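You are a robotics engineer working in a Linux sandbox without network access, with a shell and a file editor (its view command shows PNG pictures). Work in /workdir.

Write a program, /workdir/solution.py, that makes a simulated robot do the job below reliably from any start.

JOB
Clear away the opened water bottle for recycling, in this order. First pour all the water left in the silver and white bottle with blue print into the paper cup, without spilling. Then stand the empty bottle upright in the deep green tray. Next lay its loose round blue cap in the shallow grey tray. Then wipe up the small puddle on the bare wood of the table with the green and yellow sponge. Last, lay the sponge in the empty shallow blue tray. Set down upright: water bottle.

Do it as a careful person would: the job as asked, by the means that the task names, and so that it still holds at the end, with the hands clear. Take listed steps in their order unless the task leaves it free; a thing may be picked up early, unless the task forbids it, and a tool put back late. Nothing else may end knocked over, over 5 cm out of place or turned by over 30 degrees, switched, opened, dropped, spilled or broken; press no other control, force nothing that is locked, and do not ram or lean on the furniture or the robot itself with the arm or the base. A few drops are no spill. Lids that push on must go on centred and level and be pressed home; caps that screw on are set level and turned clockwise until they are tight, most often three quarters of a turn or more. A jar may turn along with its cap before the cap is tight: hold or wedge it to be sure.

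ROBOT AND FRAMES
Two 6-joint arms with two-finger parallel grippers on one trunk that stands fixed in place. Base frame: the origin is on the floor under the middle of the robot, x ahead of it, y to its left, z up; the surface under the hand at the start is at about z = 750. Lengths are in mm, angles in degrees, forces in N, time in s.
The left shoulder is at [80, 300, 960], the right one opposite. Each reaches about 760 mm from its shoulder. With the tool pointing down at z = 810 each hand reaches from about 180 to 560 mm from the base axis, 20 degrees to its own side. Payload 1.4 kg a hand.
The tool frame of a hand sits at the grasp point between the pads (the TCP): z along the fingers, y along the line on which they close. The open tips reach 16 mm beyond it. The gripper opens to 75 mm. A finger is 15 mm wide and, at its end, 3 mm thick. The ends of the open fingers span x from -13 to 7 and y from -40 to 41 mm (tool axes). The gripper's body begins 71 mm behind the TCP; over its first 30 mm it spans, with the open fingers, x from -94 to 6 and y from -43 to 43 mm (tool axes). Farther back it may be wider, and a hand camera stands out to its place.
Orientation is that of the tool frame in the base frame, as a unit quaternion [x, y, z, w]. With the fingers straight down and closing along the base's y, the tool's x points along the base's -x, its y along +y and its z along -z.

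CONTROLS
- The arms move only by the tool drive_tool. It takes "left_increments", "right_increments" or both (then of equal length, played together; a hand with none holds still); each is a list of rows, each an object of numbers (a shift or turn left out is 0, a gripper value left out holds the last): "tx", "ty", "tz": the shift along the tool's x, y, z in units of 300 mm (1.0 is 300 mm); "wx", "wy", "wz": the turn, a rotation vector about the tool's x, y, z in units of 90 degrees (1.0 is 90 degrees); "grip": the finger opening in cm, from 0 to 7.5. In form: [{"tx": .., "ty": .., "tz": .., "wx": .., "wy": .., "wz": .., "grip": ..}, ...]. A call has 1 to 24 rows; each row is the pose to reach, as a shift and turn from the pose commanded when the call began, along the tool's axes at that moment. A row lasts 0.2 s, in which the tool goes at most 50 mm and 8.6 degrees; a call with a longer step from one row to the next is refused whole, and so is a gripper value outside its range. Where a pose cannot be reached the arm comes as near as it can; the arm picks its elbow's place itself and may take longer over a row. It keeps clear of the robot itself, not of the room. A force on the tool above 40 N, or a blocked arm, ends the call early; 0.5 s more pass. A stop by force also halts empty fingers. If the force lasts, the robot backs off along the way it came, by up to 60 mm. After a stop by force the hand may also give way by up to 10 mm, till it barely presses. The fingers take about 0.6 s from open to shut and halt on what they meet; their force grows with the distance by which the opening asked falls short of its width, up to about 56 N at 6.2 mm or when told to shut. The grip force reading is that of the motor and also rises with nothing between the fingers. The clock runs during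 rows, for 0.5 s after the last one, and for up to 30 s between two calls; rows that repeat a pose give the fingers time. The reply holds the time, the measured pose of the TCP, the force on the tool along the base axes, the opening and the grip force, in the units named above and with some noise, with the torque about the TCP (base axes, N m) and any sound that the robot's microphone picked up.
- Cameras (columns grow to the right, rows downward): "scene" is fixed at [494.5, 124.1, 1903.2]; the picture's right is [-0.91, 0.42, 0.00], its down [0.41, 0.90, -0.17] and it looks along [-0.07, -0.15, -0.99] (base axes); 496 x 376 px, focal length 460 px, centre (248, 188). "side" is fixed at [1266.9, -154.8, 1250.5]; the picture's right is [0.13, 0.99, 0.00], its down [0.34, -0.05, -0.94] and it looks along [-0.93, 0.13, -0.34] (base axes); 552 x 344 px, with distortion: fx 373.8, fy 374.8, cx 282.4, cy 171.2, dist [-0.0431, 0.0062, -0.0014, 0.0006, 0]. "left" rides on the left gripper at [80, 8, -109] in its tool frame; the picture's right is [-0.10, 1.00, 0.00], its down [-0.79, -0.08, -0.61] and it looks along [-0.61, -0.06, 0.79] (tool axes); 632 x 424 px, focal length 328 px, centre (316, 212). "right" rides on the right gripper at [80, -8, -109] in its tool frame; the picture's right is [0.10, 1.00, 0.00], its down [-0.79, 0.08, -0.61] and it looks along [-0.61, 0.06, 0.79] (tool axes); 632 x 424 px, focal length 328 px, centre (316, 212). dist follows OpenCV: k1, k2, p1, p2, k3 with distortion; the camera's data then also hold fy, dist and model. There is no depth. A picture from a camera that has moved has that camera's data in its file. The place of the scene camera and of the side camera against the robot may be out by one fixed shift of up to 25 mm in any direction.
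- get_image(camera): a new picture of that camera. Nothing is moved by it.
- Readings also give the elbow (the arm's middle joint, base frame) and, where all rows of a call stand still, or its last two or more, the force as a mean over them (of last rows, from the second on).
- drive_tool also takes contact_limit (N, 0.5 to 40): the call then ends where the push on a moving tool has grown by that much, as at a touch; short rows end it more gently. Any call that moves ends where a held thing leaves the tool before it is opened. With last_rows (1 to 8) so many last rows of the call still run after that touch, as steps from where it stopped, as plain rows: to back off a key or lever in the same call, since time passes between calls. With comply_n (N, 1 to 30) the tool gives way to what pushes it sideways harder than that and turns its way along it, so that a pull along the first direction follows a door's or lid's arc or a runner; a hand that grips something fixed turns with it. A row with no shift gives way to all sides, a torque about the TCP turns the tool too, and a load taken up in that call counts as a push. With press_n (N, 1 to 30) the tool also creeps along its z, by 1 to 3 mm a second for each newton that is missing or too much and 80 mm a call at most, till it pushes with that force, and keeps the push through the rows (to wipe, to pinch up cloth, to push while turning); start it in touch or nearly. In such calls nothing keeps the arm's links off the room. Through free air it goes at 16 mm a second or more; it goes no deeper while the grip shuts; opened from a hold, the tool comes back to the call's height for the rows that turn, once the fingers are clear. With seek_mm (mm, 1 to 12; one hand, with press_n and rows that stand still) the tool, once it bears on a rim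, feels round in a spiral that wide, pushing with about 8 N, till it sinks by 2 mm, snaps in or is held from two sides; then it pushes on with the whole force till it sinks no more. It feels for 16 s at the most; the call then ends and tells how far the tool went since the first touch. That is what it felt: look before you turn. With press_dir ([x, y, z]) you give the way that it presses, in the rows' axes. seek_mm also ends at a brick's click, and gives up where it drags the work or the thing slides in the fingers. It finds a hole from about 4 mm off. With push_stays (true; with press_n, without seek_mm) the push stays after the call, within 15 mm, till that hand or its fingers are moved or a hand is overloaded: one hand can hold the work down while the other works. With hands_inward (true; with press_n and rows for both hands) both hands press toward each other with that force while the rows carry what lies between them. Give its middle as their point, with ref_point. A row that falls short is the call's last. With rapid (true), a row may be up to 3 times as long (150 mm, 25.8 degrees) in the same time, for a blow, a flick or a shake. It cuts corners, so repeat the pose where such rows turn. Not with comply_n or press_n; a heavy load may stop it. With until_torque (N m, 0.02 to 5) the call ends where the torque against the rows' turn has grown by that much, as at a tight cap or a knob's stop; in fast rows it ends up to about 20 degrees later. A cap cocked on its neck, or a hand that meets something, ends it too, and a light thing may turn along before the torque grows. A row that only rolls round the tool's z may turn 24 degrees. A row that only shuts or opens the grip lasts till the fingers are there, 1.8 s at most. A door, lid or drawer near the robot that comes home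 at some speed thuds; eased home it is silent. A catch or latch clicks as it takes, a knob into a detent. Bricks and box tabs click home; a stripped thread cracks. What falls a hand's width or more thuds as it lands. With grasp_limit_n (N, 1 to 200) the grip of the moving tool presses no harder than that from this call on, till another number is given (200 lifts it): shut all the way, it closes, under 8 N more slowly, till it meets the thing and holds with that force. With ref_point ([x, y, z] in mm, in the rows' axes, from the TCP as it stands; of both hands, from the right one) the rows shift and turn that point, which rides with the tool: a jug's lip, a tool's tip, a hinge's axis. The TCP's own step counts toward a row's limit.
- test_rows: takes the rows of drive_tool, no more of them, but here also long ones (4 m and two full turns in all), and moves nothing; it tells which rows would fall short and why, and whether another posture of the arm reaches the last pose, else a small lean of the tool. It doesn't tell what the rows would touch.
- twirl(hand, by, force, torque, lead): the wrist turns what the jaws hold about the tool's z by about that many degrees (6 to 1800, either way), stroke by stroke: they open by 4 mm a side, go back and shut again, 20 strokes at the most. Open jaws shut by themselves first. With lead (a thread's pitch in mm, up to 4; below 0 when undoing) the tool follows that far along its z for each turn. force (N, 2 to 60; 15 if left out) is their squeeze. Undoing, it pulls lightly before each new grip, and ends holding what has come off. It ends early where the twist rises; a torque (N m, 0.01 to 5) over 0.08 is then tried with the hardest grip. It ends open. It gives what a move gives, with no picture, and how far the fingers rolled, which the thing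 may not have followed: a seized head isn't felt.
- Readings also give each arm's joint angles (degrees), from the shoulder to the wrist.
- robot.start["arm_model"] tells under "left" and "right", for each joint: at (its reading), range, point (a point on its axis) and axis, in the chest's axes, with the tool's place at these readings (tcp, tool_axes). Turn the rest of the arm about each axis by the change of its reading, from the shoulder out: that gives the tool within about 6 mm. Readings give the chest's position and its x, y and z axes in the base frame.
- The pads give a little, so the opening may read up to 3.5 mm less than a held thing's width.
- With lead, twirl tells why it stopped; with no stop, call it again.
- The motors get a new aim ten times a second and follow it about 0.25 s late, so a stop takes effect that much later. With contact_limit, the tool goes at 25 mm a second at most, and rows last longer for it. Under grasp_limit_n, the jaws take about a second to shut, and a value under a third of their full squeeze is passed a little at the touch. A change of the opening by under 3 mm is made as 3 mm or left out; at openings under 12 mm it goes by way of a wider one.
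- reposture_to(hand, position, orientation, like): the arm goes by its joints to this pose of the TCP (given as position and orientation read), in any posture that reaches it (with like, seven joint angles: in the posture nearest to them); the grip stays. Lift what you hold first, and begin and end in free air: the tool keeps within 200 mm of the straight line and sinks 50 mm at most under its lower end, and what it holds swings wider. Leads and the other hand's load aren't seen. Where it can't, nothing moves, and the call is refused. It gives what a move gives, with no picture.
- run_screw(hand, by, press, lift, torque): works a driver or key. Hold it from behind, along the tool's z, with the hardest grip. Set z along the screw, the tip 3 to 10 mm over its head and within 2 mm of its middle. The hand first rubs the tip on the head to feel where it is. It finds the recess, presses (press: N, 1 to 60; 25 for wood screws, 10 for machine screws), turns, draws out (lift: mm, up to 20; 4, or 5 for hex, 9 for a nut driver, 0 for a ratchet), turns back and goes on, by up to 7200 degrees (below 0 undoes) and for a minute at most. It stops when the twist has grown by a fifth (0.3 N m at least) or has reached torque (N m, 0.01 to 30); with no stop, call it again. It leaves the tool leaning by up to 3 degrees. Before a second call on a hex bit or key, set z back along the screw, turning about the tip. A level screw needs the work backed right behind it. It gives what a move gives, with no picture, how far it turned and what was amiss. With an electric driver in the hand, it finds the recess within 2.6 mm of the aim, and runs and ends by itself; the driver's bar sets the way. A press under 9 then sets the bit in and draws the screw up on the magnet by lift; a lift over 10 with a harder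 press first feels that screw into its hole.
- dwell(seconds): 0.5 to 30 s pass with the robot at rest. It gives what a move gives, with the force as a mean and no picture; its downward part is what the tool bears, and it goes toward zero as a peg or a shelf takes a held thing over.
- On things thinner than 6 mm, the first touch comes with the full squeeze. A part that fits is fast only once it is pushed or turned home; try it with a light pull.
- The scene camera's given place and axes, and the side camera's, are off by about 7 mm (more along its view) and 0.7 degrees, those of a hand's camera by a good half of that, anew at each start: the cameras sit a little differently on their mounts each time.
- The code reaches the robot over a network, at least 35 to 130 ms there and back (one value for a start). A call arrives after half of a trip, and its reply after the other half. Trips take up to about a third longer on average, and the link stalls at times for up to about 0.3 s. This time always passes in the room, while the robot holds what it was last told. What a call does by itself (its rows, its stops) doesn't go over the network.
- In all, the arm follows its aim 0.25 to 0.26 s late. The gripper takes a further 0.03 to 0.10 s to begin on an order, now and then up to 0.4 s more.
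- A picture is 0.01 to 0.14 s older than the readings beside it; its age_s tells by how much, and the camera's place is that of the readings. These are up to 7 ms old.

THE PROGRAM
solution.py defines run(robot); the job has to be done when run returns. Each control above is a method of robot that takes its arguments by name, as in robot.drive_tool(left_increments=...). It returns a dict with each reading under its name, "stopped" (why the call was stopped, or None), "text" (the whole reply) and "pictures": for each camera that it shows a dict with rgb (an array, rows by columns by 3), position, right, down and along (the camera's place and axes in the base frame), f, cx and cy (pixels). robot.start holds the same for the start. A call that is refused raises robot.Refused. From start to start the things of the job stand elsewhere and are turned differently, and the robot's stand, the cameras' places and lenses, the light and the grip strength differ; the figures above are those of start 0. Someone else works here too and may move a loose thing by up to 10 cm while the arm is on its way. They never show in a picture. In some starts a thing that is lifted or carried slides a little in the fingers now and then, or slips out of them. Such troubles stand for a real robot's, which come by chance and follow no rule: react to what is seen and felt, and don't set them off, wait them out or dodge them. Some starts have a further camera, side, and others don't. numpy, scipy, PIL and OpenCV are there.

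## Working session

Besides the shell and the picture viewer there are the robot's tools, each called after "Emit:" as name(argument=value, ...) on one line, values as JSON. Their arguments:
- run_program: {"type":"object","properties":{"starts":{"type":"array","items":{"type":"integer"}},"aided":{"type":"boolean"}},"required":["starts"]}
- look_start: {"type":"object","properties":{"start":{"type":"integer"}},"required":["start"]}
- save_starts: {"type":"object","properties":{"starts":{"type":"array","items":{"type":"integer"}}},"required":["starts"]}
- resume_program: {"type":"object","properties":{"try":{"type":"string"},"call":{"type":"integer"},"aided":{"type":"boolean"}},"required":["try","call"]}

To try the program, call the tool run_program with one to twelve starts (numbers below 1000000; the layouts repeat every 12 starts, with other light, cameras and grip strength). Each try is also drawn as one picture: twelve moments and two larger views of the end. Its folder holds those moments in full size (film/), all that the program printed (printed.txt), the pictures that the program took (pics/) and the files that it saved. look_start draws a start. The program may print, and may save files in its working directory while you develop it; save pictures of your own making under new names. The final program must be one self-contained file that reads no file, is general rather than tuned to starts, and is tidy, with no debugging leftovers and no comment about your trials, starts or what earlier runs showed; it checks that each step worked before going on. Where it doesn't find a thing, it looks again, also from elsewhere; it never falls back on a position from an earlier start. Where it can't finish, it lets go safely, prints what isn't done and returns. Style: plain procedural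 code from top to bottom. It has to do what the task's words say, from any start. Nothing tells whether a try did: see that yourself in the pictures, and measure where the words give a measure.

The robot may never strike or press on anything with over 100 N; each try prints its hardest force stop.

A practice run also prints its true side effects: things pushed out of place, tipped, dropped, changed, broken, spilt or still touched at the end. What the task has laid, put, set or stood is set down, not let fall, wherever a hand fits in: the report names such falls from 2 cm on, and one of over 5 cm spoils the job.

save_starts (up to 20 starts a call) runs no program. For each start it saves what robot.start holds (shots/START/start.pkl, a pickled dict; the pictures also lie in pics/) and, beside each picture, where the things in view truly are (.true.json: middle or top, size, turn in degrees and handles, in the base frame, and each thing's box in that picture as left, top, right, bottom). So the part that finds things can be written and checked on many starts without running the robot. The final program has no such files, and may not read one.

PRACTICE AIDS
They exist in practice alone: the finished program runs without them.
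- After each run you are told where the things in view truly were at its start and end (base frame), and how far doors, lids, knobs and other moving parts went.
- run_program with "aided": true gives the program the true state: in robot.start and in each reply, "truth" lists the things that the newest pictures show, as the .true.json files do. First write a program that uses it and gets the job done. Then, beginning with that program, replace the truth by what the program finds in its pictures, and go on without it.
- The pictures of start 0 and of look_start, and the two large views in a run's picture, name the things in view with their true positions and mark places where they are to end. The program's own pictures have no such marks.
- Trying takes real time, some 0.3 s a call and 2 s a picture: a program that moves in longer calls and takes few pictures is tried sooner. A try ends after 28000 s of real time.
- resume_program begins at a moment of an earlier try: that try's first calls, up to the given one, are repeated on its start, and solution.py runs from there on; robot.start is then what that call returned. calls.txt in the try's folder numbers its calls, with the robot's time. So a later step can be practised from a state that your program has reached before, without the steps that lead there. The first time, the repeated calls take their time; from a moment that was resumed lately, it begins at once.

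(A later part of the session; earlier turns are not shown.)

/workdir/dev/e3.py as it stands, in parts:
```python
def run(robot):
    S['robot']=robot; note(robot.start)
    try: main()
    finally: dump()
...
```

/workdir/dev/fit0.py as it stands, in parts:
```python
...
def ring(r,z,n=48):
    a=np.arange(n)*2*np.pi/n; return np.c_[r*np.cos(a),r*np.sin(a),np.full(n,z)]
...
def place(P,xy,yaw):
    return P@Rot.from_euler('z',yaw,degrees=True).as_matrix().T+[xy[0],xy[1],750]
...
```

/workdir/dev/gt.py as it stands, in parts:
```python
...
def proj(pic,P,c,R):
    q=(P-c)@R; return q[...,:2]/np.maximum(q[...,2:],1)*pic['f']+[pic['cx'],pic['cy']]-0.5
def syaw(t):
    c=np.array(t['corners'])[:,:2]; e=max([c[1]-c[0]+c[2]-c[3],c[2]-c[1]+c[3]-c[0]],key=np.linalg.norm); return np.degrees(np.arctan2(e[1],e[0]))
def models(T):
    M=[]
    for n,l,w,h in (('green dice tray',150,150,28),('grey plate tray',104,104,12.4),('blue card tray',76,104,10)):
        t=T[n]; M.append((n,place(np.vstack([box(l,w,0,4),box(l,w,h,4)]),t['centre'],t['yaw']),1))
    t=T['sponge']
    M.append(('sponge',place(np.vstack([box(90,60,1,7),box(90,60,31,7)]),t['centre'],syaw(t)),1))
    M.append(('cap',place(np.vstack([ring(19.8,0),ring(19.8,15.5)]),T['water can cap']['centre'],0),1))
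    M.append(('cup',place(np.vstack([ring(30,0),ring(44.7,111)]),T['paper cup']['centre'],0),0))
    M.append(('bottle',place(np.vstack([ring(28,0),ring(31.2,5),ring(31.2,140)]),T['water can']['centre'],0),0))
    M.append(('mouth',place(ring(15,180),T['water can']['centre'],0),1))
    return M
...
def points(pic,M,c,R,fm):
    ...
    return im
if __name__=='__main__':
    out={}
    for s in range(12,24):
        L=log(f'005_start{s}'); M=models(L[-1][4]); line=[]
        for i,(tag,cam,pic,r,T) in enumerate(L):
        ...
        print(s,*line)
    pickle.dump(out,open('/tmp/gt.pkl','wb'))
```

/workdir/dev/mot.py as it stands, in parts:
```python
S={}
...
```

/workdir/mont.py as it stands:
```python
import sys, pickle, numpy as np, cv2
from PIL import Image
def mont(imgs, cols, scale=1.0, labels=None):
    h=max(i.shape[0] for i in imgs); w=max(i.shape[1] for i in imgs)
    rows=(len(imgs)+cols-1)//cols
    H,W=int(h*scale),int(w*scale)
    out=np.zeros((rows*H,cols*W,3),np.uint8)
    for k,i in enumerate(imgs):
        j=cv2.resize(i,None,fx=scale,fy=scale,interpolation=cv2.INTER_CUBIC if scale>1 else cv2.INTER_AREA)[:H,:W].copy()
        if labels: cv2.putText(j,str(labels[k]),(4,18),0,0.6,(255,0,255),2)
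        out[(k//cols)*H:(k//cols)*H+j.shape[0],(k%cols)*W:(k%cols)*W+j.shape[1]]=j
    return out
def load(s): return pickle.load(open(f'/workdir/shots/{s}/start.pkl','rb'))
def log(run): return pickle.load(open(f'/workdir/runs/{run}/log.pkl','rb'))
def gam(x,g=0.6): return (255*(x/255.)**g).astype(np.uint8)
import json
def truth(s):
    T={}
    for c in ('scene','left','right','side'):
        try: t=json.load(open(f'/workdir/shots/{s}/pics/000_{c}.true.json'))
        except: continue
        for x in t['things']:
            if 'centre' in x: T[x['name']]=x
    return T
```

View /workdir/pics/t.png

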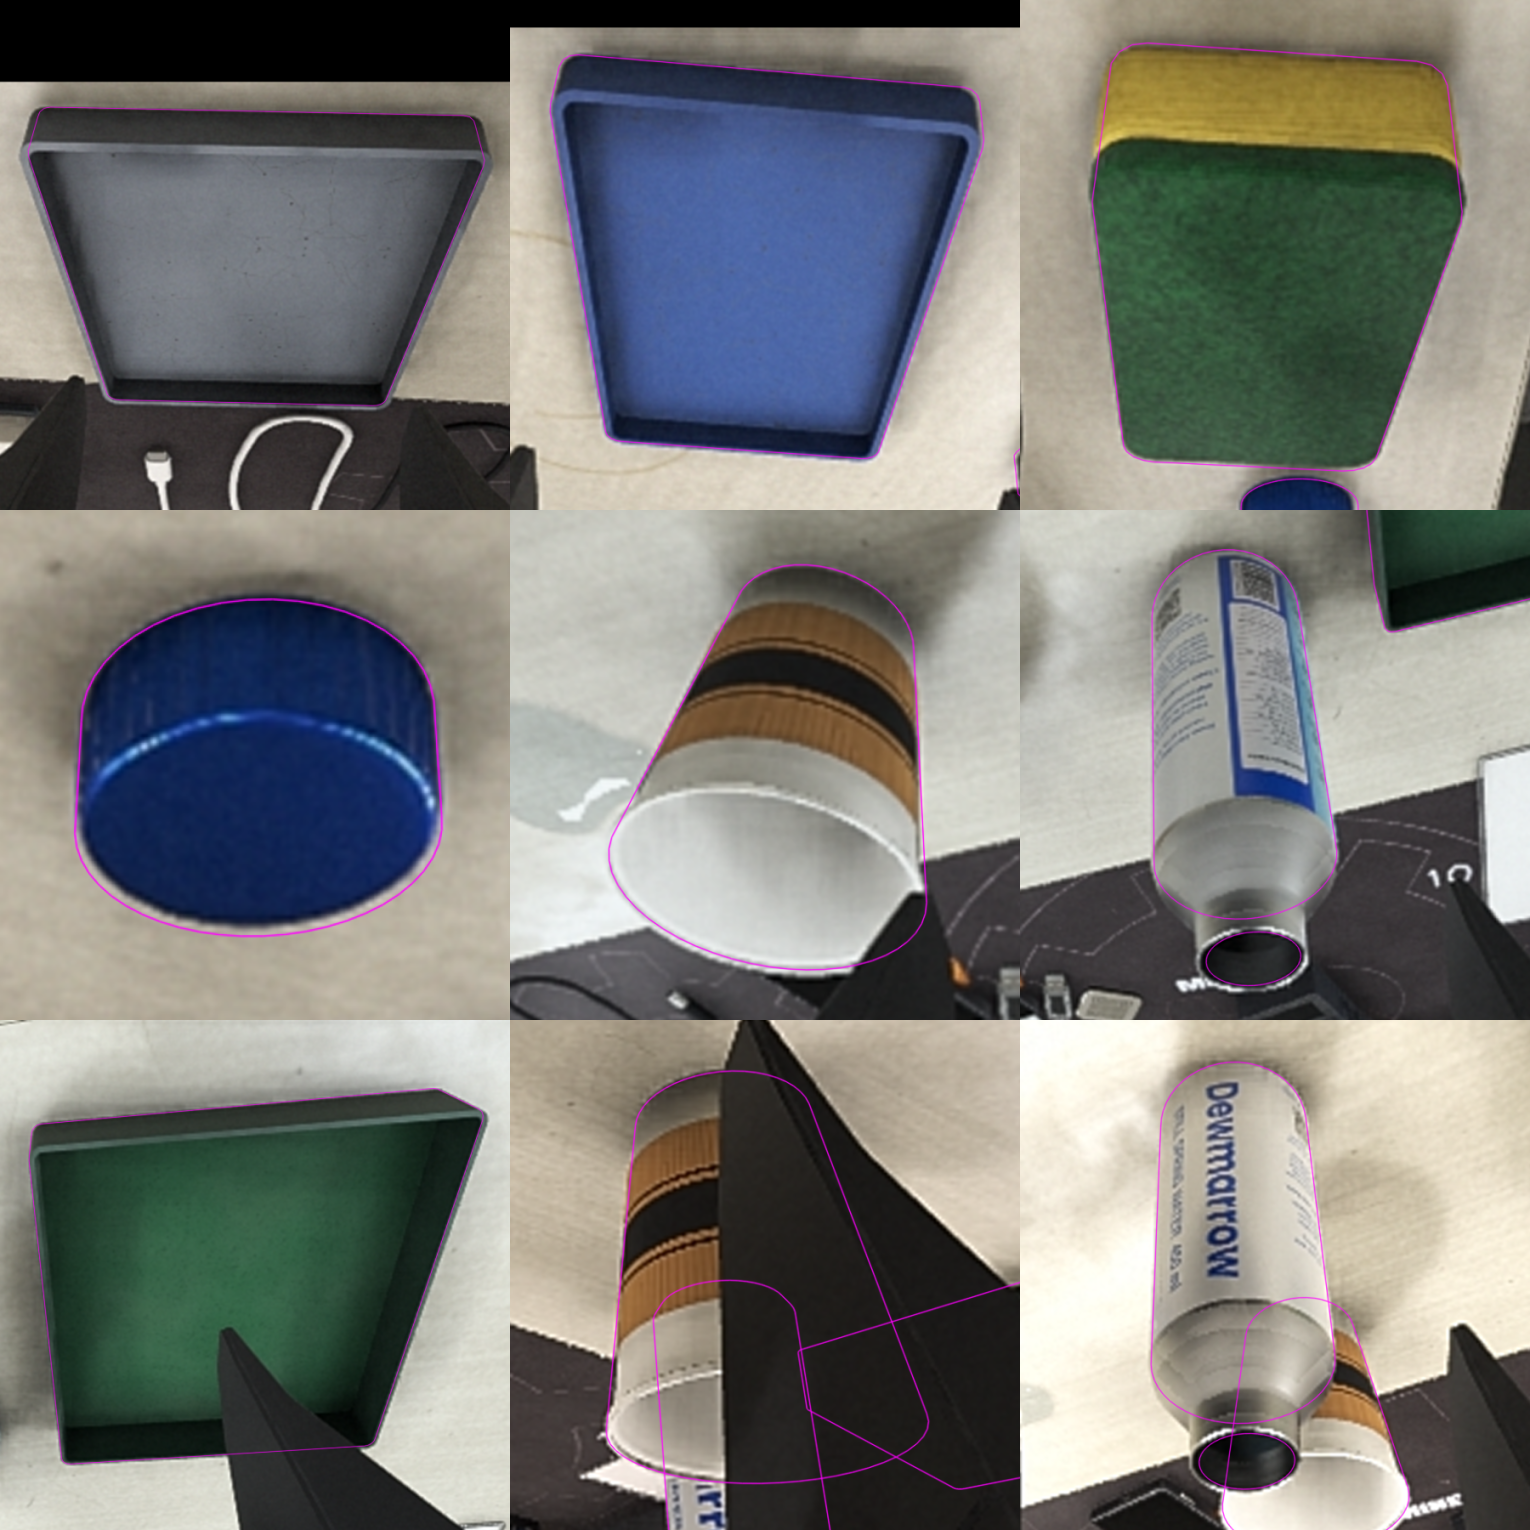

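```bash
cd /workdir; cat > /tmp/v.py <<'E'
from gt import *
G=pickle.load(open('/tmp/gt.pkl','rb'))
np.set_printoptions(linewidth=200,suppress=True,precision=2)
st={}; rect=[];lb=[]
for s in range(12,24):
    L=log(f'005_start{s}'); T=L[-1][4]
    for i,(tag,cam,pic,r,_) in enumerate(L):
        if (s,i) not in G: continue
        g=G[s,i]; H,W=pic['rgb'].shape[:2]; fm=np.unpackbits(g['fm'])[:H*W].reshape(H,W)>0
        def samp(P):
            uv=proj(pic,P,g['c'],g['R']).round().astype(int); ok=(uv[:,0]>=0)&(uv[:,0]<W)&(uv[:,1]>=0)&(uv[:,1]<H); uv=uv[ok]; uv=uv[~fm[uv[:,1],uv[:,0]]]
            return pic['rgb'][uv[:,1],uv[:,0]].astype(float),len(uv)/len(P)
        px,_=samp(np.array([[x,y,750] for x in range(340,590,5) for y in range(-550,550,5)]))
        b=px.min(1); wood=np.median(px[b>=0.8*np.percentile(b,85)],0)
        st.setdefault(('wood',cam=='scene'),[]).append(wood/255)
        for n,z,r_ in (('green dice tray',28,45),('grey plate tray',12,30),('blue card tray',10,25),('sponge',32,22),('water can cap',16,13),('paper cup',112,35),('water can',180,9)):
            px,fr=samp(place(np.vstack([ring(r_,z),ring(r_/2,z)]),T[n]['centre'],0))
            if fr>.9 and np.linalg.norm(g['c'][:2]-T[n]['centre'][:2])<2.2*(g['c'][2]-750-z) and tag in('parked','wide','start','l1','c0','g0','s0','b0','watch'): st.setdefault((n,cam=='scene'),[]).append(np.median(px,0)/wood)
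        if tag=='parked':
            X,Y=np.meshgrid(np.arange(260,700,2.),np.arange(-300,300,2.),indexing='ij'); uv=proj(pic,np.dstack([X,Y,X*0+750]),g['c'],g['R']).astype(np.float32)
            n=cv2.remap(pic['rgb'],uv[...,0],uv[...,1],cv2.INTER_LINEAR)/wood; n=cv2.GaussianBlur(n,(0,0),1)
            rect.append(np.vstack([np.clip(n*200,0,255),np.clip(128+(n[...,2:]-n[...,:1])/(n.mean(2,keepdims=True)+.1)*700,0,255).repeat(3,2)]).astype(np.uint8)); lb.append(s)
for k in sorted(st):
    a=np.array(st[k]); print(k,len(a),*np.percentile(a,[2,50,98],axis=0),'b-r',np.percentile((a[:,2]-a[:,0])/a.mean(1),[2,50,98]),'g-r,b',np.percentile((a[:,1]-(a[:,0]+a[:,2])/2)/a.mean(1),[2,50,98]))
Image.fromarray(mont(rect,6,1,lb)).save('pics/t.png')
E
./py /tmp/v.py
```

```text
('blue card tray', False) 41 [0.32 0.43 0.76] [0.38 0.52 0.85] [0.45 0.59 0.93] b-r [0.69 0.8  0.89] g-r,b [-0.21 -0.18 -0.14]
('blue card tray', True) 24 [0.25 0.25 0.26] [0.38 0.5  0.83] [0.41 0.55 0.89] b-r [0.05 0.78 0.87] g-r,b [-0.2  -0.17 -0.02]
('green dice tray', False) 14 [0.22 0.4  0.3 ] [0.24 0.43 0.32] [0.27 0.45 0.33] b-r [0.18 0.26 0.28] g-r,b [0.42 0.47 0.5 ]
('green dice tray', True) 24 [0.23 0.41 0.3 ] [0.24 0.43 0.32] [0.26 0.47 0.35] b-r [0.2  0.22 0.27] g-r,b [0.45 0.47 0.5 ]
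('grey plate tray', False) 61 [0.52 0.56 0.65] [0.64 0.67 0.76] [0.75 0.78 0.86] b-r [0.13 0.19 0.23] g-r,b [-0.05 -0.04 -0.02]
('grey plate tray', True) 24 [0.64 0.68 0.76] [0.68 0.71 0.79] [0.71 0.75 0.83] b-r [0.13 0.15 0.19] g-r,b [-0.04 -0.03 -0.02]
('paper cup', False) 23 [0.75 0.74 0.75] [0.9  0.9  0.92] [0.96 0.97 1.01] b-r [-0.02  0.03  0.05] g-r,b [-0.03 -0.01 -0.  ]
('paper cup', True) 24 [0.43 0.41 0.39] [0.64 0.64 0.63] [0.78 0.77 0.77] b-r [-0.1  -0.04  0.  ] g-r,b [-0.01  0.01  0.02]
('sponge', False) 54 [0.2  0.37 0.25] [0.24 0.43 0.3 ] [0.37 0.55 0.43] b-r [0.14 0.19 0.23] g-r,b [0.34 0.5  0.57]
('sponge', True) 24 [0.21 0.4  0.26] [0.22 0.43 0.28] [0.24 0.48 0.31] b-r [0.16 0.19 0.25] g-r,b [0.53 0.59 0.62]
('water can', False) 16 [0.11 0.11 0.11] [0.15 0.16 0.18] [0.18 0.19 0.21] b-r [0.   0.12 0.37] g-r,b [-0.04 -0.01  0.03]
('water can', True) 24 [0.07 0.09 0.1 ] [0.28 0.3  0.32] [0.31 0.33 0.35] b-r [0.03 0.11 0.47] g-r,b [-0.03 -0.01  0.01]
('water can cap', False) 70 [0.06 0.18 0.47] [0.13 0.31 0.83] [0.33 0.65 1.25] b-r [1.17 1.64 1.74] g-r,b [-0.43 -0.39 -0.09]
('water can cap', True) 24 [0.11 0.28 0.75] [0.16 0.39 1.01] [0.2  0.53 1.2 ] b-r [1.55 1.64 1.72] g-r,b [-0.42 -0.36 -0.27]
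('wood', False) 238 [0.69 0.65 0.57] [0.86 0.82 0.73] [1.   0.98 0.91] b-r [-0.27 -0.15 -0.05] g-r,b [0.   0.03 0.06]
('wood', True) 24 [0.78 0.76 0.64] [0.86 0.84 0.76] [0.96 0.94 0.96] b-r [-0.26 -0.11  0.2 ] g-r,b [0.01 0.03 0.06]
```

View /workdir/pics/t.png

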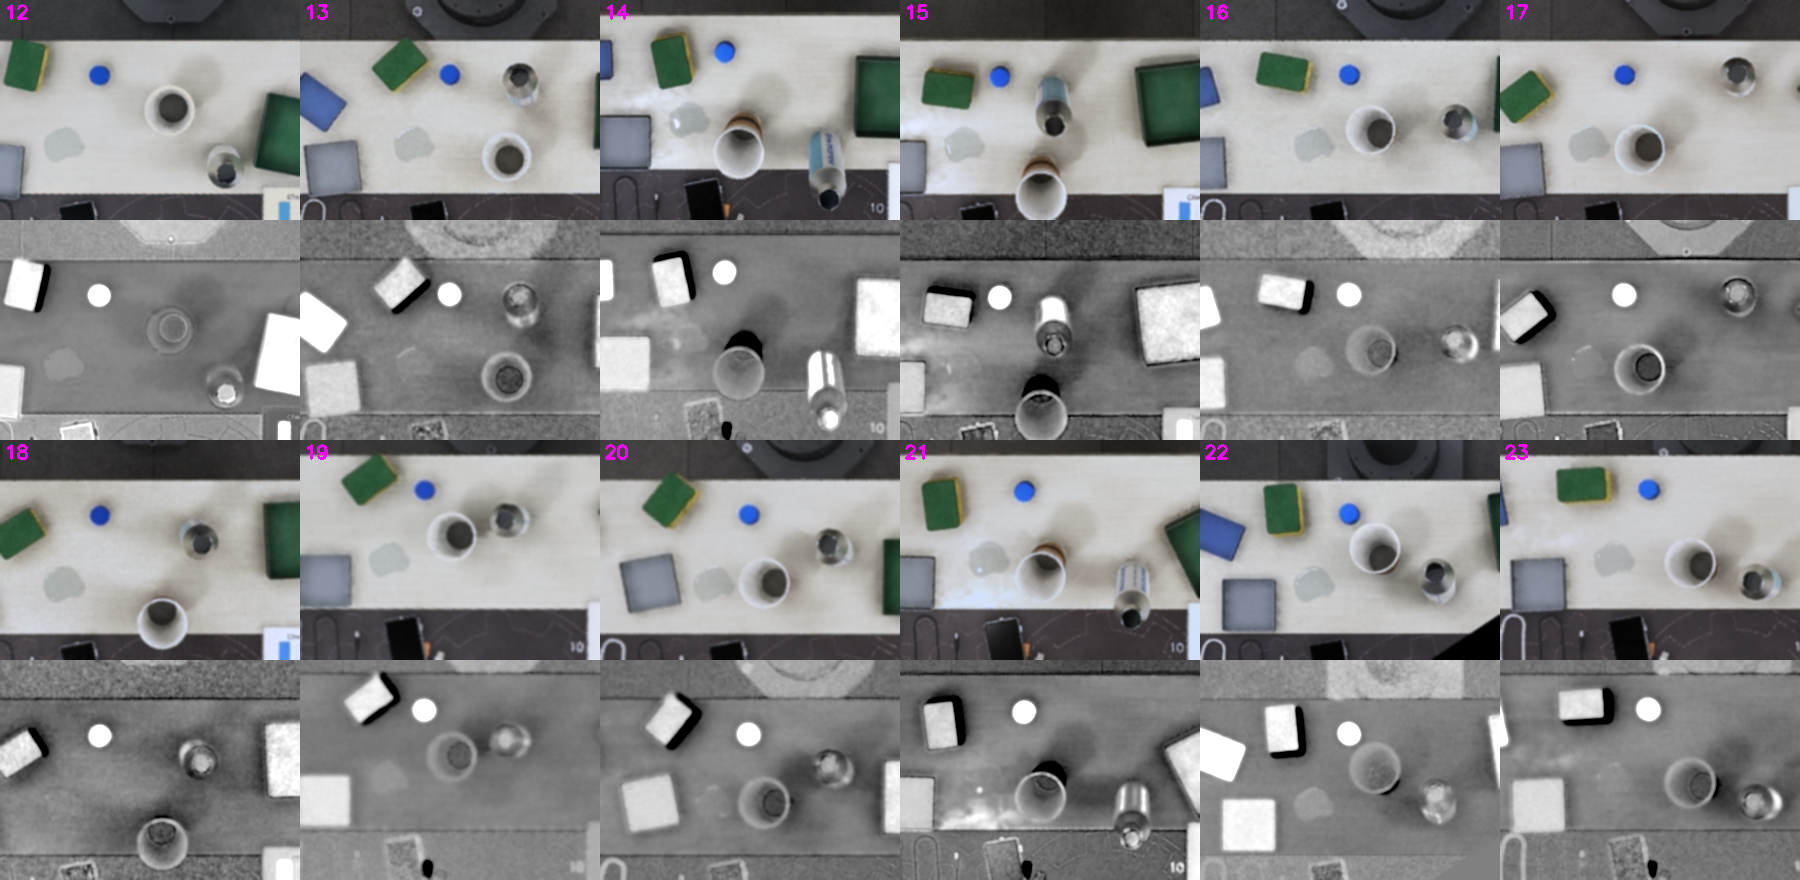

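```bash
cd /workdir; cat > dev/vis.py <<'E'
import cv2
import numpy as np
from scipy.ndimage import map_coordinates
from scipy.spatial.transform import Rotation
TABLE=750.0
UP=np.array([0,0,1.0])
CELL=2.0
# level cuts through each thing: height, half length, half width, corner radius
CUTS={
 'bottle':[(0,28,28,28),(4,31.2,31.2,31.2),(70,31.2,31.2,31.2),(140,31.2,31.2,31.2),(163,18,18,18),(180,16,16,16)],
 'cup':[(0,30,30,30),(18,32.5,32.5,32.5),(52,37,37,37),(86,41,41,41),(111,44.7,44.7,44.7)],
 'cap':[(0,19.8,19.8,19.8),(13.5,19.8,19.8,19.8),(15.5,18,18,18)],
 'sponge':[(0,44.5,29.5,7),(28,45,30,8),(31.5,43.5,28.5,7)],
 'green tray':[(0,75,75,4),(28,75,75,4)],
 'grey tray':[(0,52,52,4),(12.4,52,52,4)],
 'blue tray':[(0,52,38,4),(10,52,38,4)]}
COLOUR={
 'bottle':((0.2,0.1,0),(0.2,0.6,0.2)),
 'cup':((0.75,0,0),(0.45,0.14,0.08)),
 'cap':((0.5,1.65,-0.35),(0.5,0.6,0.35)),
 'sponge':((0.33,0.2,0.52),(0.22,0.25,0.25)),
 'green tray':((0.25,0.22,0.47),(0.25,0.25,0.25)),
 'grey tray':((0.66,0.18,-0.04),(0.2,0.11,0.07)),
 'blue tray':((0.5,0.8,-0.18),(0.35,0.35,0.2))}
def spin(v): return Rotation.from_rotvec(np.radians(v)).as_matrix()
def project(view,points):
    q=(points-view['at'])@view['axes']
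    return q[...,:2]/np.maximum(q[...,2:],1)*view['f']+view['centre']
def sample(image,px):
    flat=px.reshape(-1,px.shape[-2],2).astype(np.float32)
    return cv2.remap(image,flat[...,0],flat[...,1],cv2.INTER_LINEAR).reshape(px.shape[:-1]+image.shape[2:])
def grid(xs,ys,z):
    x,y=np.meshgrid(xs,ys,indexing='ij'); return np.dstack([x,y,np.full(x.shape,TABLE+z)])
def tints(image):
    light=image.mean(-1)
    return np.stack([light,(image[...,2]-image[...,0])/(light+0.01),1.5*(image[...,1]-light)/(light+0.01)],-1)
def rim_distance(x,y,a,b,r):
    u,v=abs(x)-a+r,abs(y)-b+r
    return np.hypot(np.maximum(u,0),np.maximum(v,0))+np.minimum(np.maximum(u,v),0)-r
def shell(cuts):
    t=np.radians(np.arange(5,360,10)); c,s=np.cos(t),np.sin(t)
    return np.vstack([np.c_[(a-r)*np.sign(c)+r*c,(b-r)*np.sign(s)+r*s,np.full(len(t),z)] for z,a,b,r in cuts])
def put(points,place):
    return points@spin(UP*place[2]).T+[place[0],place[1],TABLE]
def make_view(pic,at,axes,clear):
    view={'at':at,'axes':axes,'f':pic['f'],'centre':np.array([pic['cx'],pic['cy']])-0.5,'clear':clear.astype(np.float32)}
    rgb=cv2.GaussianBlur(pic['rgb'].astype(np.float32),(0,0),0.7)
    px=project(view,grid(np.arange(340,590,5.),np.arange(-550,550,5.),0))
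    seen=sample(rgb,px)[sample(view['clear'],px)>0.9]
    level=seen.min(1)
    wood=np.median(seen[level>=0.8*np.percentile(level,85)],0) if len(seen) else np.full(3,200)
    view['image']=(rgb/wood).astype(np.float32)
    return view
def find(view,name,xs,ys):
    cuts=CUTS[name]; z,a,b,r=cuts[-1]
    half=int((max(np.hypot(a-r,b-r)+r for _,a,b,r in cuts)+12)/CELL)
    xs,ys=[np.arange(lo-half*CELL,hi+half*CELL,CELL) for lo,hi in (xs,ys)]
    layers=[]
    for z,*size in cuts:
        px=project(view,grid(xs,ys,z)); clear=cv2.erode((sample(view['clear'],px)>0.99).astype(np.float32),np.ones((3,3)))
        flat=sample(view['image'],px)
        gx,gy=np.gradient(cv2.GaussianBlur(flat,(0,0),1.0),axis=(0,1))
        power=(gx*gx+gy*gy).sum(2)+0.002
        like=1/(1+(((tints(flat)-COLOUR[name][0])/COLOUR[name][1])**4).sum(2))
        layers.append((np.dstack([(gx*gx-gy*gy).sum(2)/power,2*(gx*gy).sum(2)/power,like])*clear[...,None]).astype(np.float32))
    x,y=np.mgrid[-half:half+1,-half:half+1]*CELL
    best=(-9,None)
    for yaw in np.arange(0,1 if a==r else 90 if a==b else 180,7.5):
        c,s=np.cos(np.radians(yaw)),np.sin(np.radians(yaw)); score=0
        for layer,cut in zip(layers,cuts):
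            d=rim_distance(c*x+s*y,c*y-s*x,*cut[1:]); nx,ny=np.gradient(d/CELL); band=np.exp(-(d/2.5)**2); band/=band.sum()
            top=cut is cuts[-1]; inner,outer=d<-2,(d>3)&(d<11)
            w=0.5*top+0.5/len(cuts)
            kernel=np.dstack([w*band*(nx*nx-ny*ny),w*band*2*nx*ny,top*(0.5*inner/inner.sum()-0.3*outer/outer.sum())])
            score=score+cv2.matchTemplate(layer,kernel.astype(np.float32),cv2.TM_CCORR)
        i,j=np.unravel_index(score.argmax(),score.shape)
        if score[i,j]>best[0]: best=(float(score[i,j]),np.array([xs[i+half],ys[j+half],yaw])); keep=score,xs[half:-half],ys[half:-half]
    find.keep=keep
    return best
E
cat > dev/tfind.py <<'E'
import gt, pickle, time, sys
from mont import *
from vis import *
G=pickle.load(open('/tmp/gt.pkl','rb'))
TN={'bottle':'water can','cup':'paper cup','cap':'water can cap','sponge':'sponge','green tray':'green dice tray','grey tray':'grey plate tray','blue tray':'blue card tray'}
def tplace(T,n):
    t=T[TN[n]]; return np.array([*t['centre'][:2],gt.syaw(t) if n=='sponge' else t['yaw']+90 if n=='blue tray' else t['yaw']])
if __name__=='__main__':
  out={}
  for s in range(12,24):
    L=log(f'005_start{s}'); T=L[-1][4]
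    for i,(tag,cam,pic,r,_) in enumerate(L):
        if (s,i) not in G or tag not in sys.argv[1].split(','): continue
        g=G[s,i]; H,W=pic['rgb'].shape[:2]; fm=np.unpackbits(g['fm'])[:H*W].reshape(H,W)>0
        v=make_view(pic,g['c0'],g['R0'],~fm) if cam=='scene' else make_view(pic,g['c']+np.random.randn(3)*4,spin(np.random.randn(3))@g['R'],~fm)
        line=[]
        for n in CUTS:
            p=tplace(T,n); vis=(sample(v['clear'],project(v,put(shell(CUTS[n][-1:]),p))[None])>0.9).mean()
            if cam!='scene' and (vis<.2 or np.linalg.norm(p[:2]-v['at'][:2])>2*(v['at'][2]-750-CUTS[n][-1][0])+60): continue
            xs,ys=((250,700),(-560,560)) if cam=='scene' else ((p[0]-130,p[0]+130),(p[1]-130,p[1]+130))
            sc,q=find(v,n,xs,ys); S,X,Y=find.keep; far=np.hypot(*np.meshgrid(X-p[0],Y-p[1],indexing='ij'))>45
            e=np.linalg.norm(q[:2]-p[:2]); out.setdefault(n,[]).append((s,tag,vis,sc,S[far].max(),S[~far].max(),e))
  for n in out:
    o=out[n]; a=np.array([x[2:] for x in o]); full=a[:,0]>.8
    print(n,len(o),'true(full)',np.percentile(a[full,3],[0,5,50]).round(2) if full.any() else '','false',np.percentile(a[:,2],[50,95,100]).round(2),'err',np.percentile(a[full,4],[50,90,100]).round() if full.any() else '')
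    print('    ',[(x[0],x[1],*np.round(x[2:],2).tolist()) for x in o if x[2]>.6 and x[5]<x[4]+.05])
E
time ./py dev/tfind.py parked; time ./py dev/tfind.py wide,l1,watch,c0,g0,s0,b0
```

```text
bottle 12 true(full) [0.68 0.7  0.86] false [0.73 0.87 0.89] err [ 14. 157. 181.]
     [(14, 'parked', 1.0, 0.83, 0.83, 0.68, 171.19), (21, 'parked', 1.0, 0.89, 0.89, 0.72, 180.81)]
cup 12 true(full) [0.64 0.65 0.69] false [0.52 0.62 0.64] err [16. 28. 33.]
     [(20, 'parked', 1.0, 0.65, 0.64, 0.65, 7.62)]
cap 12 true(full) [1.32 1.33 1.36] false [0.59 0.69 0.74] err [11. 29. 32.]
     []
sponge 12 true(full) [0.93 0.96 1.07] false [0.62 0.77 0.82] err [10. 30. 33.]
     []
green tray 12 true(full) [1.12 1.13 1.23] false [0.61 0.9  0.93] err [11. 33. 33.]
     []
grey tray 12 true(full) [1.02 1.03 1.11] false [0.55 0.79 0.87] err [12. 34. 38.]
     []
blue tray 12 true(full) [1.21 1.22 1.3 ] false [0.53 0.76 0.81] err [10. 32. 33.]
     []
cup 55 true(full) [0.6  0.61 0.75] false [0.44 0.61 0.64] err [13. 26. 33.]
     [(19, 'wide', 0.64, 0.65, 0.61, 0.65, 30.59)]
cap 86 true(full) [0.7  1.   1.21] false [0.31 0.62 0.81] err [12. 25. 32.]
     []
sponge 78 true(full) [0.43 0.76 1.04] false [0.41 0.65 0.83] err [ 10.  26. 403.]
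     [(15, 'watch', 1.0, 0.63, 0.63, 0.43, 403.08)]
green tray 48 true(full) [0.9  0.91 1.17] false [0.47 0.79 0.93] err [11. 29. 33.]
     []
grey tray 100 true(full) [0.74 0.89 1.09] false [0.41 0.73 0.98] err [13. 30. 60.]
     [(16, 'wide', 0.75, 0.56, 0.56, 0.5, 55.17), (22, 'wide', 0.75, 0.81, 0.81, 0.78, 50.0), (22, 'l1', 1.0, 0.98, 0.98, 0.74, 60.03)]
blue tray 64 true(full) [0.19 0.27 1.28] false [0.48 0.65 0.99] err [  8.  38. 340.]
     [(14, 'watch', 1.0, 0.57, 0.57, 0.19, 340.41), (15, 'watch', 1.0, 0.52, 0.52, 0.31, 183.1), (21, 'watch', 1.0, 0.57, 0.57, 0.21, 234.63)]
bottle 28 true(full) [0.62 0.62 0.72] false [0.64 0.84 0.86] err [ 12.  89. 178.]
     [(12, 'l1', 1.0, 0.73, 0.73, 0.67, 86.37), (14, 'watch', 1.0, 0.81, 0.81, 0.69, 169.5), (14, 'l1', 1.0, 0.63, 0.63, 0.63, 10.2), (15, 'wide', 0.75, 0.62, 0.61, 0.62, 26.08), (19, 'l1', 1.0, 0.63, 0.59, 0.63, 4.47), (21, 'watch', 1.0, 0.86, 0.86, 0.73, 177.99), (23, 'l1', 1.0, 0.75, 0.75, 0.62, 91.61)]
real	0m53.732s
user	0m53.516s
sys	0m0.868s

real	1m43.831s
user	1m43.639s
sys	0m0.728s
```

```bash
cd /workdir; python3 - <<'E'
s=open('dev/vis.py').read()
s=s[:s.index('def make_view')]
s+='''def make_view(pic,at,axes,clear):
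    view={'at':at,'axes':axes,'f':pic['f'],'centre':np.array([pic['cx'],pic['cy']])-0.5,'clear':clear.astype(np.float32)}
    rgb=cv2.GaussianBlur(pic['rgb'].astype(np.float32),(0,0),0.7)
    px=project(view,grid(np.arange(340,590,5.),np.arange(-550,550,5.),0))
    seen=sample(rgb,px)[sample(view['clear'],px)>0.9]
    level=seen.min(1)
    wood=np.median(seen[level>=0.8*np.percentile(level,85)],0) if len(seen) else np.full(3,200)
    view['image']=image=(rgb/wood).astype(np.float32)
    view['down'],view['across']=np.gradient(np.dstack([image,np.clip(image.min(2),0.4,1.05),image.min(2)]),axis=(0,1))
    return view
def candidates(view,name,xs,ys,count=4):
    cuts=CUTS[name]; z,a,b,r=cuts[-1]
    half=int((max(np.hypot(a-r,b-r)+r for _,a,b,r in cuts)+12)/CELL)
    xs,ys=[np.arange(lo-half*CELL,hi+half*CELL,CELL) for lo,hi in (xs,ys)]
    layers=[]
    for z,*size in cuts:
        px=project(view,grid(xs,ys,z)); clear=cv2.erode((sample(view['clear'],px)>0.99).astype(np.float32),np.ones((3,3)))
        flat=sample(view['image'],px)
        gx,gy=np.gradient(cv2.GaussianBlur(flat,(0,0),1.0),axis=(0,1))
        power=(gx*gx+gy*gy).sum(2)+0.001
        mean,spread=COLOUR['label' if name=='bottle' and z<150 else name]
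        like=1/(1+(((tints(flat)-mean)/spread)**4).sum(2))
        layers.append((np.dstack([(gx*gx-gy*gy).sum(2)/power,2*(gx*gy).sum(2)/power,like])*clear[...,None]).astype(np.float32))
    x,y=np.mgrid[-half:half+1,-half:half+1]*CELL
    yaws=np.arange(0,1 if a==r else 90 if a==b else 180,10.); scores=[]
    for yaw in yaws:
        c,s=np.cos(np.radians(yaw)),np.sin(np.radians(yaw)); score=0
        for layer,cut in zip(layers,cuts):
            d=rim_distance(c*x+s*y,c*y-s*x,*cut[1:]); nx,ny=np.gradient(d/CELL); band=np.exp(-(d/2.5)**2); band/=band.sum()
            top=cut is cuts[-1]; inner,outer=d<-2,(d>3)&(d<11)
            w=0.4*top+0.6/len(cuts)
            tint=top*(0.5*inner/inner.sum()-0.3*outer/outer.sum())
            if name=='bottle': tint=inner/inner.sum()*(0.25 if top else 0.1*(cut[0]<150))
            if name=='cup': tint=top*inner/inner.sum()*0.4
            kernel=np.dstack([w*band*(nx*nx-ny*ny),w*band*2*nx*ny,tint])
            score=score+cv2.matchTemplate(layer,kernel.astype(np.float32),cv2.TM_CCORR)
        scores.append(score)
    turn,score=np.argmax(scores,0),np.max(scores,0); found=[]
    for _ in range(count):
        i,j=np.unravel_index(score.argmax(),score.shape)
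        found.append((float(score[i,j]),np.array([xs[i+half],ys[j+half],yaws[turn[i,j]]])))
        score[max(i-12,0):i+13,max(j-12,0):j+13]=-1
    return found
def outline(view,points):
    px=project(view,points)
    hull=cv2.convexHull(px.astype(np.float32),returnPoints=False)[:,0]; hull=np.r_[hull,hull[0]]
    side=np.diff(px[hull],axis=0); run=np.r_[0,np.cumsum(np.linalg.norm(side,axis=1)+1e-6)]
    at=np.linspace(0,run[-1],int(np.clip(run[-1]/3,24,120)),endpoint=False)
    normal=(side[:,::-1]*[1,-1]/np.diff(run)[:,None])[np.searchsorted(run,at,'right')-1]
    return np.stack([np.interp(at,run,points[hull,k]) for k in range(3)],1),normal,px[hull]
def edges(view,places):
    """visible outline points of things, nearest thing first"""
    clear=view['clear'].copy(); out=[]
    for name in sorted(places,key=lambda n:np.linalg.norm(np.r_[places[n][:2],TABLE+CUTS[n][-1][0]]-view['at'])):
        cuts=CUTS[name]
        parts=[(cuts[-1:],4),(cuts[:-1],None)] if name=='bottle' else [(cuts[-1:],None),(cuts,None)] if name=='cup' else [(cuts,3)]
        for part,channel in parts:
            points=put(shell(part),places[name])
            if ((points-view['at'])@view['axes'][:,2]).min()<30: continue
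            points,normal,hull=outline(view,points); ok=sample(clear,project(view,points)[None])[0]>0.99
            out.append((name,points[ok],normal[ok],channel,len(ok)))
            hull=np.clip(hull,-9999,9999).astype(np.int32)
            cv2.fillConvexPoly(clear,hull,0); cv2.polylines(clear,[hull],True,0,4)
    return out
def slopes(view,px,normal):
    gx,gy=sample(view['across'],px),sample(view['down'],px); nx,ny=normal[:,0,None,None],normal[:,1,None,None]
    return gx*nx+gy*ny,gy*nx-gx*ny
def refine(view,places,loose,sway,reaches=(10,5,2.5,2)):
    """fit things and camera to the picture's edges; returns the corrected view, the places and how well each outline is borne out"""
    names=list(places); start=np.concatenate([np.zeros(6)]+[places[n] for n in names])
    sigma=np.concatenate([sway]+[[loose,loose,loose] for n in names]); x=start.copy()
    def state(x): return {**view,'at':view['at']+x[:3],'axes':spin(x[3:6])@view['axes']},dict(zip(names,x[6:].reshape(-1,3)))
    for reach in reaches:
        now,where=state(x); rows=[]
        for name,points,normal,channel,_ in edges(now,where):
            if len(points)<3: continue
            px=project(now,points); scale=view['f']/np.linalg.norm(points.mean(0)-now['at']); span=max(reach*scale,reach*0.5+1)
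            s=np.linspace(-span,span,41); along,cross=slopes(view,px[:,None]+s[:,None]*normal[:,None],normal)
            gain=along[...,channel]-abs(cross[...,channel]) if channel else (np.linalg.norm(along[...,:3],axis=2)-np.linalg.norm(cross[...,:3],axis=2))/1.7
            gain=np.sqrt(np.maximum(gain,0)); k=np.argmax(gain*np.exp(-0.7*(s/span)**2),1)
            weight=np.minimum(gain[np.arange(len(k)),k]/0.17,1)**2*min(1,40/len(k))*0.3
            i=6+3*names.index(name); J=np.zeros((len(k),len(x))); arm=points-now['at']; centre=points-np.r_[where[name][:2],0]
            moves={0:-np.eye(3)[0],1:-np.eye(3)[1],2:-UP,i:np.eye(3)[0],i+1:np.eye(3)[1],i+2:np.cross(UP,centre)*np.pi/180*(CUTS[name][0][1]>CUTS[name][0][3])}
            moves.update({3+j:np.cross(arm,np.eye(3)[j])*np.pi/180 for j in range(3)})
            for j,move in moves.items(): J[:,j]=((project(now,points+0.01*move)-px)*normal).sum(1)/0.01
            rows.append((J,s[k],weight,np.full(len(k),span)))
        if not rows: break
        J,gap,weight,span=map(np.concatenate,zip(*rows)); step=np.zeros(len(x))
        for soft in (1,0.6,0.4,0.3,0.3):
            w=weight/(1+((gap-J@step)/(soft*span))**2)**2
            step=np.linalg.solve(J.T@(J*w[:,None])+np.diag(sigma**-2.),J.T@(w*gap)+(start-x)/sigma**2)
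        x=x+step
    now,where=state(x); hits={n:np.zeros(3) for n in names}
    for name,points,normal,channel,total in edges(now,where):
        hits[name][2]+=total
        if len(points):
            along,cross=slopes(view,project(now,points)[:,None]+np.array([[-.7],[0],[.7]])*normal[:,None],normal)
            along,cross=[(g[...,:3]**2).sum((1,2))/9 for g in (along,cross)]
            hits[name][:2]+=((along-2*cross)/(along+2*cross+0.012**2)).sum(),len(points)
    return now,where,{n:(h[0]/(h[1]+1),h[1]/(h[2]+1)) for n,h in hits.items()}
'''
s=s.replace(" 'cup':((0.75,0,0)"," 'label':((0.65,0.2,0),(0.4,0.9,0.3)),\n 'cup':((0.75,0,0)")
open('dev/vis.py','w').write(s)
E
cat > dev/tfind.py <<'E'
import gt, pickle, time, sys
from mont import *
from vis import *
G=pickle.load(open('/tmp/gt.pkl','rb'))
TN={'bottle':'water can','cup':'paper cup','cap':'water can cap','sponge':'sponge','green tray':'green dice tray','grey tray':'grey plate tray','blue tray':'blue card tray'}
def tplace(T,n):
    t=T[TN[n]]; return np.array([*t['centre'][:2],gt.syaw(t) if n=='sponge' else t['yaw']+90 if n=='blue tray' else t['yaw']])
if __name__=='__main__':
  out={}; np.random.seed(0)
  for s in range(12,24):
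    L=log(f'005_start{s}'); T=L[-1][4]
    for i,(tag,cam,pic,r,_) in enumerate(L):
        if (s,i) not in G or tag not in sys.argv[1].split(','): continue
        g=G[s,i]; H,W=pic['rgb'].shape[:2]; fm=np.unpackbits(g['fm'])[:H*W].reshape(H,W)>0
        v0=make_view(pic,g['c'],g['R'],~fm)
        v=make_view(pic,g['c0'],g['R0'],~fm) if cam=='scene' else make_view(pic,g['c']+np.random.randn(3)*4,spin(np.random.randn(3))@g['R'],~fm)
        for n in sys.argv[2].split(','):
            p=tplace(T,n); vis=(sample(v['clear'],project(v,put(shell(CUTS[n][-1:]),p))[None])>0.9).mean()
            if cam!='scene' and (vis<.7 or np.linalg.norm(p[:2]-v['at'][:2])>2*(v['at'][2]-750-CUTS[n][-1][0])+60 or tag=='watch' and n!='cup'): continue
            xs,ys=((250,700),(-560,560)) if cam=='scene' else ((p[0]-130,p[0]+130),(p[1]-130,p[1]+130))
            res=[]
            for sc,q in candidates(v,n,xs,ys):
                now,w,sup=refine(v,{n:q},10,[.01,.01,15,.7,.7,.01] if cam=='scene' else [.01,.01,6,1.5,1.5,.01])
                h=np.r_[0,0,CUTS[n][-1][0]/2]; e=np.linalg.norm((put(h,w[n])-now['at'])@now['axes']-(put(h,p)-v0['at'])@v0['axes'])
                res.append((s,tag,sc,*sup[n],e,np.linalg.norm(q[:2]-p[:2])<45))
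            k=int(np.argmin([x[5] for x in res]))
            out.setdefault(n,[]).extend([x for j,x in enumerate(res) if j==k or (not x[-1] and x[5]>30)])
  for n in out:
    o=out[n]; a=np.array([x[2:] for x in o]); t=a[:,4]>0; tot=a[:,0]+a[:,1]
    P=lambda x,q: np.percentile(x,q).round(2)
    print(n,t.sum(),'true sc',P(a[t,0],[0,5,50]),'sup',P(a[t,1],[0,5,50]),'tot',P(tot[t],[0,5,50]),'err',P(a[t,3],[50,90,100]),'\n   false sc',P(a[~t,0],[50,95,100]),'sup',P(a[~t,1],[50,95,100]),'tot',P(tot[~t],[50,95,100]))
    print('   low',[(o[k][0],o[k][1],*np.round(a[k,:4],2).tolist()) for k in np.argsort(tot+9*~t)[:3]]); print('   high',[(o[k][0],o[k][1],*np.round(a[k,:4],2).tolist()) for k in np.argsort(-tot+9*t)[:3]])
E
(time ./py dev/tfind.py parked 'bottle,cup,cap,sponge,green tray,grey tray,blue tray' > /tmp/a.txt 2>&1 &) ; time ./py dev/tfind.py wide,l1,watch,c0,g0,s0,b0 'bottle,cup,cap,sponge,green tray,grey tray,blue tray'; cat /tmp/a.txt
```

```text
cup 38 true sc [0.41 0.61 0.84] sup [0.26 0.39 0.77] tot [0.67 1.02 1.64] err [ 6.72 18.83 24.53] 
   false sc [0.52 0.66 0.7 ] sup [0.14 0.39 0.49] tot [0.67 1.04 1.08]
   low [(19, 'wide', 0.41, 0.26, 0.7, 18.65), (20, 'wide', 0.52, 0.41, 0.57, 19.25), (13, 'l1', 0.72, 0.31, 0.74, 2.73)]
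   high [(17, 'watch', 0.61, 0.47, 0.49, 217.81), (21, 'watch', 0.6, 0.46, 0.61, 33.44), (15, 'watch', 0.57, 0.49, 0.65, 259.4)]
bottle 26 true sc [0.95 0.97 1.04] sup [0.49 0.5  0.62] tot [1.47 1.53 1.66] err [ 2.3  14.27 22.48] 
   false sc [0.8  0.98 1.09] sup [0.15 0.55 0.58] tot [0.91 1.44 1.65]
   low [(17, 'watch', 0.97, 0.51, 0.98, 7.83), (16, 'watch', 1.02, 0.5, 0.98, 1.65), (19, 'watch', 1.01, 0.54, 0.96, 6.1)]
   high [(13, 'watch', 1.09, 0.56, 0.98, 135.91), (18, 'watch', 0.97, 0.58, 0.98, 180.35), (12, 'watch', 1.04, 0.48, 0.98, 145.12)]
cap 62 true sc [0.28 0.77 1.24] sup [0.1  0.73 0.91] tot [0.38 1.57 2.14] err [ 5.69 14.58 21.92] 
   false sc [0.31 0.61 0.94] sup [0.21 0.48 0.76] tot [0.52 1.03 1.68]
   low [(20, 'wide', 0.28, 0.1, 0.97, 11.59), (22, 'wide', 0.37, 0.14, 0.97, 10.75), (18, 'b0', 0.76, 0.38, 0.97, 15.56)]
   high [(18, 'b0', 0.94, 0.74, 0.97, 46.08), (13, 'watch', 0.73, 0.65, 0.96, 138.59), (15, 'watch', 0.74, 0.62, 0.96, 148.54)]
sponge 53 true sc [0.38 0.52 0.94] sup [0.07 0.28 0.71] tot [0.64 0.8  1.67] err [ 8.84 20.21 29.58] 
   false sc [0.64 0.74 0.74] sup [0.3  0.53 0.56] tot [0.96 1.12 1.23]
   low [(22, 's0', 0.56, 0.07, 0.99, 18.67), (13, 'b0', 0.38, 0.29, 0.71, 16.56), (22, 'b0', 0.43, 0.28, 0.8, 16.6)]
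   high [(12, 'b0', 0.66, 0.56, 0.99, 119.45), (12, 'wide', 0.66, 0.52, 0.99, 114.07), (22, 's0', 0.62, 0.54, 0.99, 135.38)]
green tray 25 true sc [0.54 0.57 1.15] sup [0.39 0.49 0.94] tot [0.93 1.13 2.09] err [ 4.72 11.38 17.99] 
   false sc [0.58 0.7  0.72] sup [0.37 0.48 0.49] tot [0.94 1.16 1.16]
   low [(22, 'wide', 0.54, 0.39, 0.81, 8.88), (18, 'wide', 0.67, 0.44, 0.88, 8.45), (21, 'wide', 0.54, 0.66, 0.79, 12.1)]
   high [(21, 'watch', 0.67, 0.49, 0.99, 37.2), (18, 'wide', 0.72, 0.45, 0.89, 36.64), (19, 'watch', 0.66, 0.43, 0.99, 31.6)]
grey tray 57 true sc [0.44 0.59 1.07] sup [0.58 0.66 0.81] tot [1.16 1.27 1.87] err [ 5.25 10.14 26.17] 
   false sc [0.53 0.62 0.71] sup [0.48 0.61 0.84] tot [1.   1.21 1.41]
   low [(21, 's0', 0.53, 0.63, 0.62, 5.2), (18, 'wide', 0.44, 0.73, 0.71, 5.08), (13, 's0', 0.54, 0.73, 0.73, 8.07)]
   high [(20, 'l1', 0.57, 0.84, 0.99, 42.8), (12, 'watch', 0.59, 0.62, 0.98, 181.53), (23, 'watch', 0.63, 0.58, 0.98, 203.63)]
blue tray 36 true sc [0.4  0.6  1.28] sup [0.37 0.84 0.92] tot [0.97 1.39 2.19] err [ 4.6   8.99 25.77] 
   false sc [0.56 0.68 0.72] sup [0.5  0.74 0.9 ] tot [1.05 1.43 1.5 ]
   low [(13, 'l1', 0.61, 0.37, 0.98, 11.94), (18, 's0', 0.4, 0.84, 0.53, 2.01), (17, 's0', 0.6, 0.85, 0.99, 9.23)]
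   high [(12, 's0', 0.66, 0.84, 0.99, 108.47), (19, 'watch', 0.59, 0.9, 0.97, 0.69), (13, 'l1', 0.72, 0.74, 0.99, 151.93)]
bottle 12 true sc [0.98 0.99 1.03] sup [0.47 0.49 0.58] tot [1.5  1.52 1.6 ] err [ 7.21 20.57 21.62] 
   false sc [0.86 1.04 1.09] sup [0.29 0.56 0.57] tot [1.17 1.57 1.66]
   low [(17, 'parked', 0.98, 0.52, 0.98, 8.35), (16, 'parked', 1.03, 0.51, 0.98, 1.27), (21, 'parked', 1.03, 0.53, 0.89, 21.62)]
   high [(13, 'parked', 1.09, 0.57, 0.98, 135.91), (12, 'parked', 1.06, 0.55, 0.98, 144.34), (18, 'parked', 0.97, 0.57, 0.98, 180.76)]
cup 12 true sc [0.63 0.76 0.98] sup [0.39 0.5  0.77] tot [1.03 1.26 1.74] err [ 7.14 23.29 24.74] 
   false sc [0.6  0.69 0.7 ] sup [0.2  0.44 0.45] tot [0.84 1.05 1.07]
   low [(14, 'parked', 0.63, 0.39, 0.64, 23.69), (21, 'parked', 0.86, 0.59, 0.63, 19.71), (23, 'parked', 0.97, 0.74, 0.55, 24.74)]
   high [(17, 'parked', 0.63, 0.45, 0.49, 217.49), (23, 'parked', 0.67, 0.38, 0.49, 144.03), (21, 'parked', 0.61, 0.44, 0.61, 32.36)]
cap 12 true sc [1.36 1.37 1.39] sup [0.85 0.86 0.9 ] tot [2.23 2.23 2.3 ] err [ 7.37 20.76 21.25] 
   false sc [0.53 0.67 0.76] sup [0.4  0.56 0.63] tot [0.93 1.19 1.39]
   low [(23, 'parked', 1.36, 0.87, 0.96, 21.25), (15, 'parked', 1.38, 0.85, 0.96, 7.91), (14, 'parked', 1.38, 0.86, 0.96, 18.85)]
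   high [(15, 'parked', 0.76, 0.63, 0.96, 148.88), (12, 'parked', 0.66, 0.56, 0.96, 319.14), (21, 'parked', 0.62, 0.55, 0.96, 150.92)]
sponge 12 true sc [1.   1.02 1.13] sup [0.68 0.68 0.81] tot [1.71 1.77 1.92] err [ 9.1  22.63 25.94] 
   false sc [0.7  0.74 0.75] sup [0.3  0.34 0.45] tot [1.   1.06 1.09]
   low [(12, 'parked', 1.03, 0.68, 0.98, 7.77), (15, 'parked', 1.08, 0.73, 0.98, 8.98), (20, 'parked', 1.14, 0.68, 0.97, 2.75)]
   high [(14, 'parked', 0.64, 0.45, 0.98, 415.58), (13, 'parked', 0.73, 0.32, 0.97, 507.74), (16, 'parked', 0.73, 0.33, 0.97, 542.07)]
green tray 12 true sc [1.14 1.14 1.28] sup [0.91 0.92 0.95] tot [2.06 2.08 2.22] err [ 4.67  9.27 16.38] 
   false sc [0.67 0.68 0.68] sup [0.44 0.46 0.46] tot [1.11 1.14 1.14]
   low [(17, 'parked', 1.15, 0.91, 0.99, 1.85), (15, 'parked', 1.14, 0.96, 0.99, 0.75), (21, 'parked', 1.18, 0.92, 0.99, 16.38)]
   high [(21, 'parked', 0.68, 0.46, 0.99, 36.95), (19, 'parked', 0.66, 0.43, 0.99, 31.34), (20, 'parked', 1.39, 0.95, 0.97, 3.65)]
grey tray 12 true sc [0.61 0.69 1.14] sup [0.61 0.65 0.82] tot [1.22 1.34 1.94] err [ 6.27 16.45 25.3 ] 
   false sc [0.56 0.65 0.71] sup [0.48 0.63 0.7 ] tot [1.07 1.24 1.28]
   low [(14, 'parked', 0.61, 0.61, 0.98, 12.29), (23, 'parked', 0.76, 0.68, 0.98, 16.91), (12, 'parked', 1.11, 0.73, 0.98, 5.65)]
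   high [(21, 'parked', 0.58, 0.7, 0.98, 37.38), (23, 'parked', 0.63, 0.59, 0.98, 204.41), (15, 'parked', 0.63, 0.56, 0.98, 194.55)]
blue tray 11 true sc [0.59 0.92 1.3 ] sup [0.52 0.71 0.92] tot [1.11 1.64 2.23] err [ 5.87 20.79 25.38] 
   false sc [0.64 0.69 0.73] sup [0.56 0.7  0.9 ] tot [1.19 1.4  1.49]
   low [(14, 'parked', 0.59, 0.52, 0.98, 12.41), (21, 'parked', 1.24, 0.93, 0.98, 20.79), (18, 'parked', 1.28, 0.9, 0.98, 8.55)]
   high [(19, 'parked', 0.59, 0.9, 0.97, 0.63), (15, 'parked', 0.73, 0.67, 0.98, 152.26), (22, 'parked', 0.67, 0.67, 0.98, 146.79)]
real	0m47.745s
user	0m46.803s
sys	0m0.620s

real	1m23.477s
user	1m22.676s
sys	0m0.675s
```

```bash
cd /workdir; cat > /tmp/v.py <<'E'
from mont import *
ims=[];lb=[]
for s,tag,cam in ((20,'wide','right'),(22,'s0','right'),(14,'parked','scene'),(23,'parked','scene'),(22,'wide','left'),(18,'wide','left'),(13,'b0','right'),(18,'b0','right'),(19,'wide','left')):
    L=log(f'005_start{s}'); ims.append([l[2]['rgb'] for l in L if l[0]==tag and l[1]==cam][0]); lb.append(f'{s}{tag}')
Image.fromarray(mont(ims,3,.9,lb)).save('pics/t.png')
E
./py /tmp/v.py
```

```text
(no output)
```

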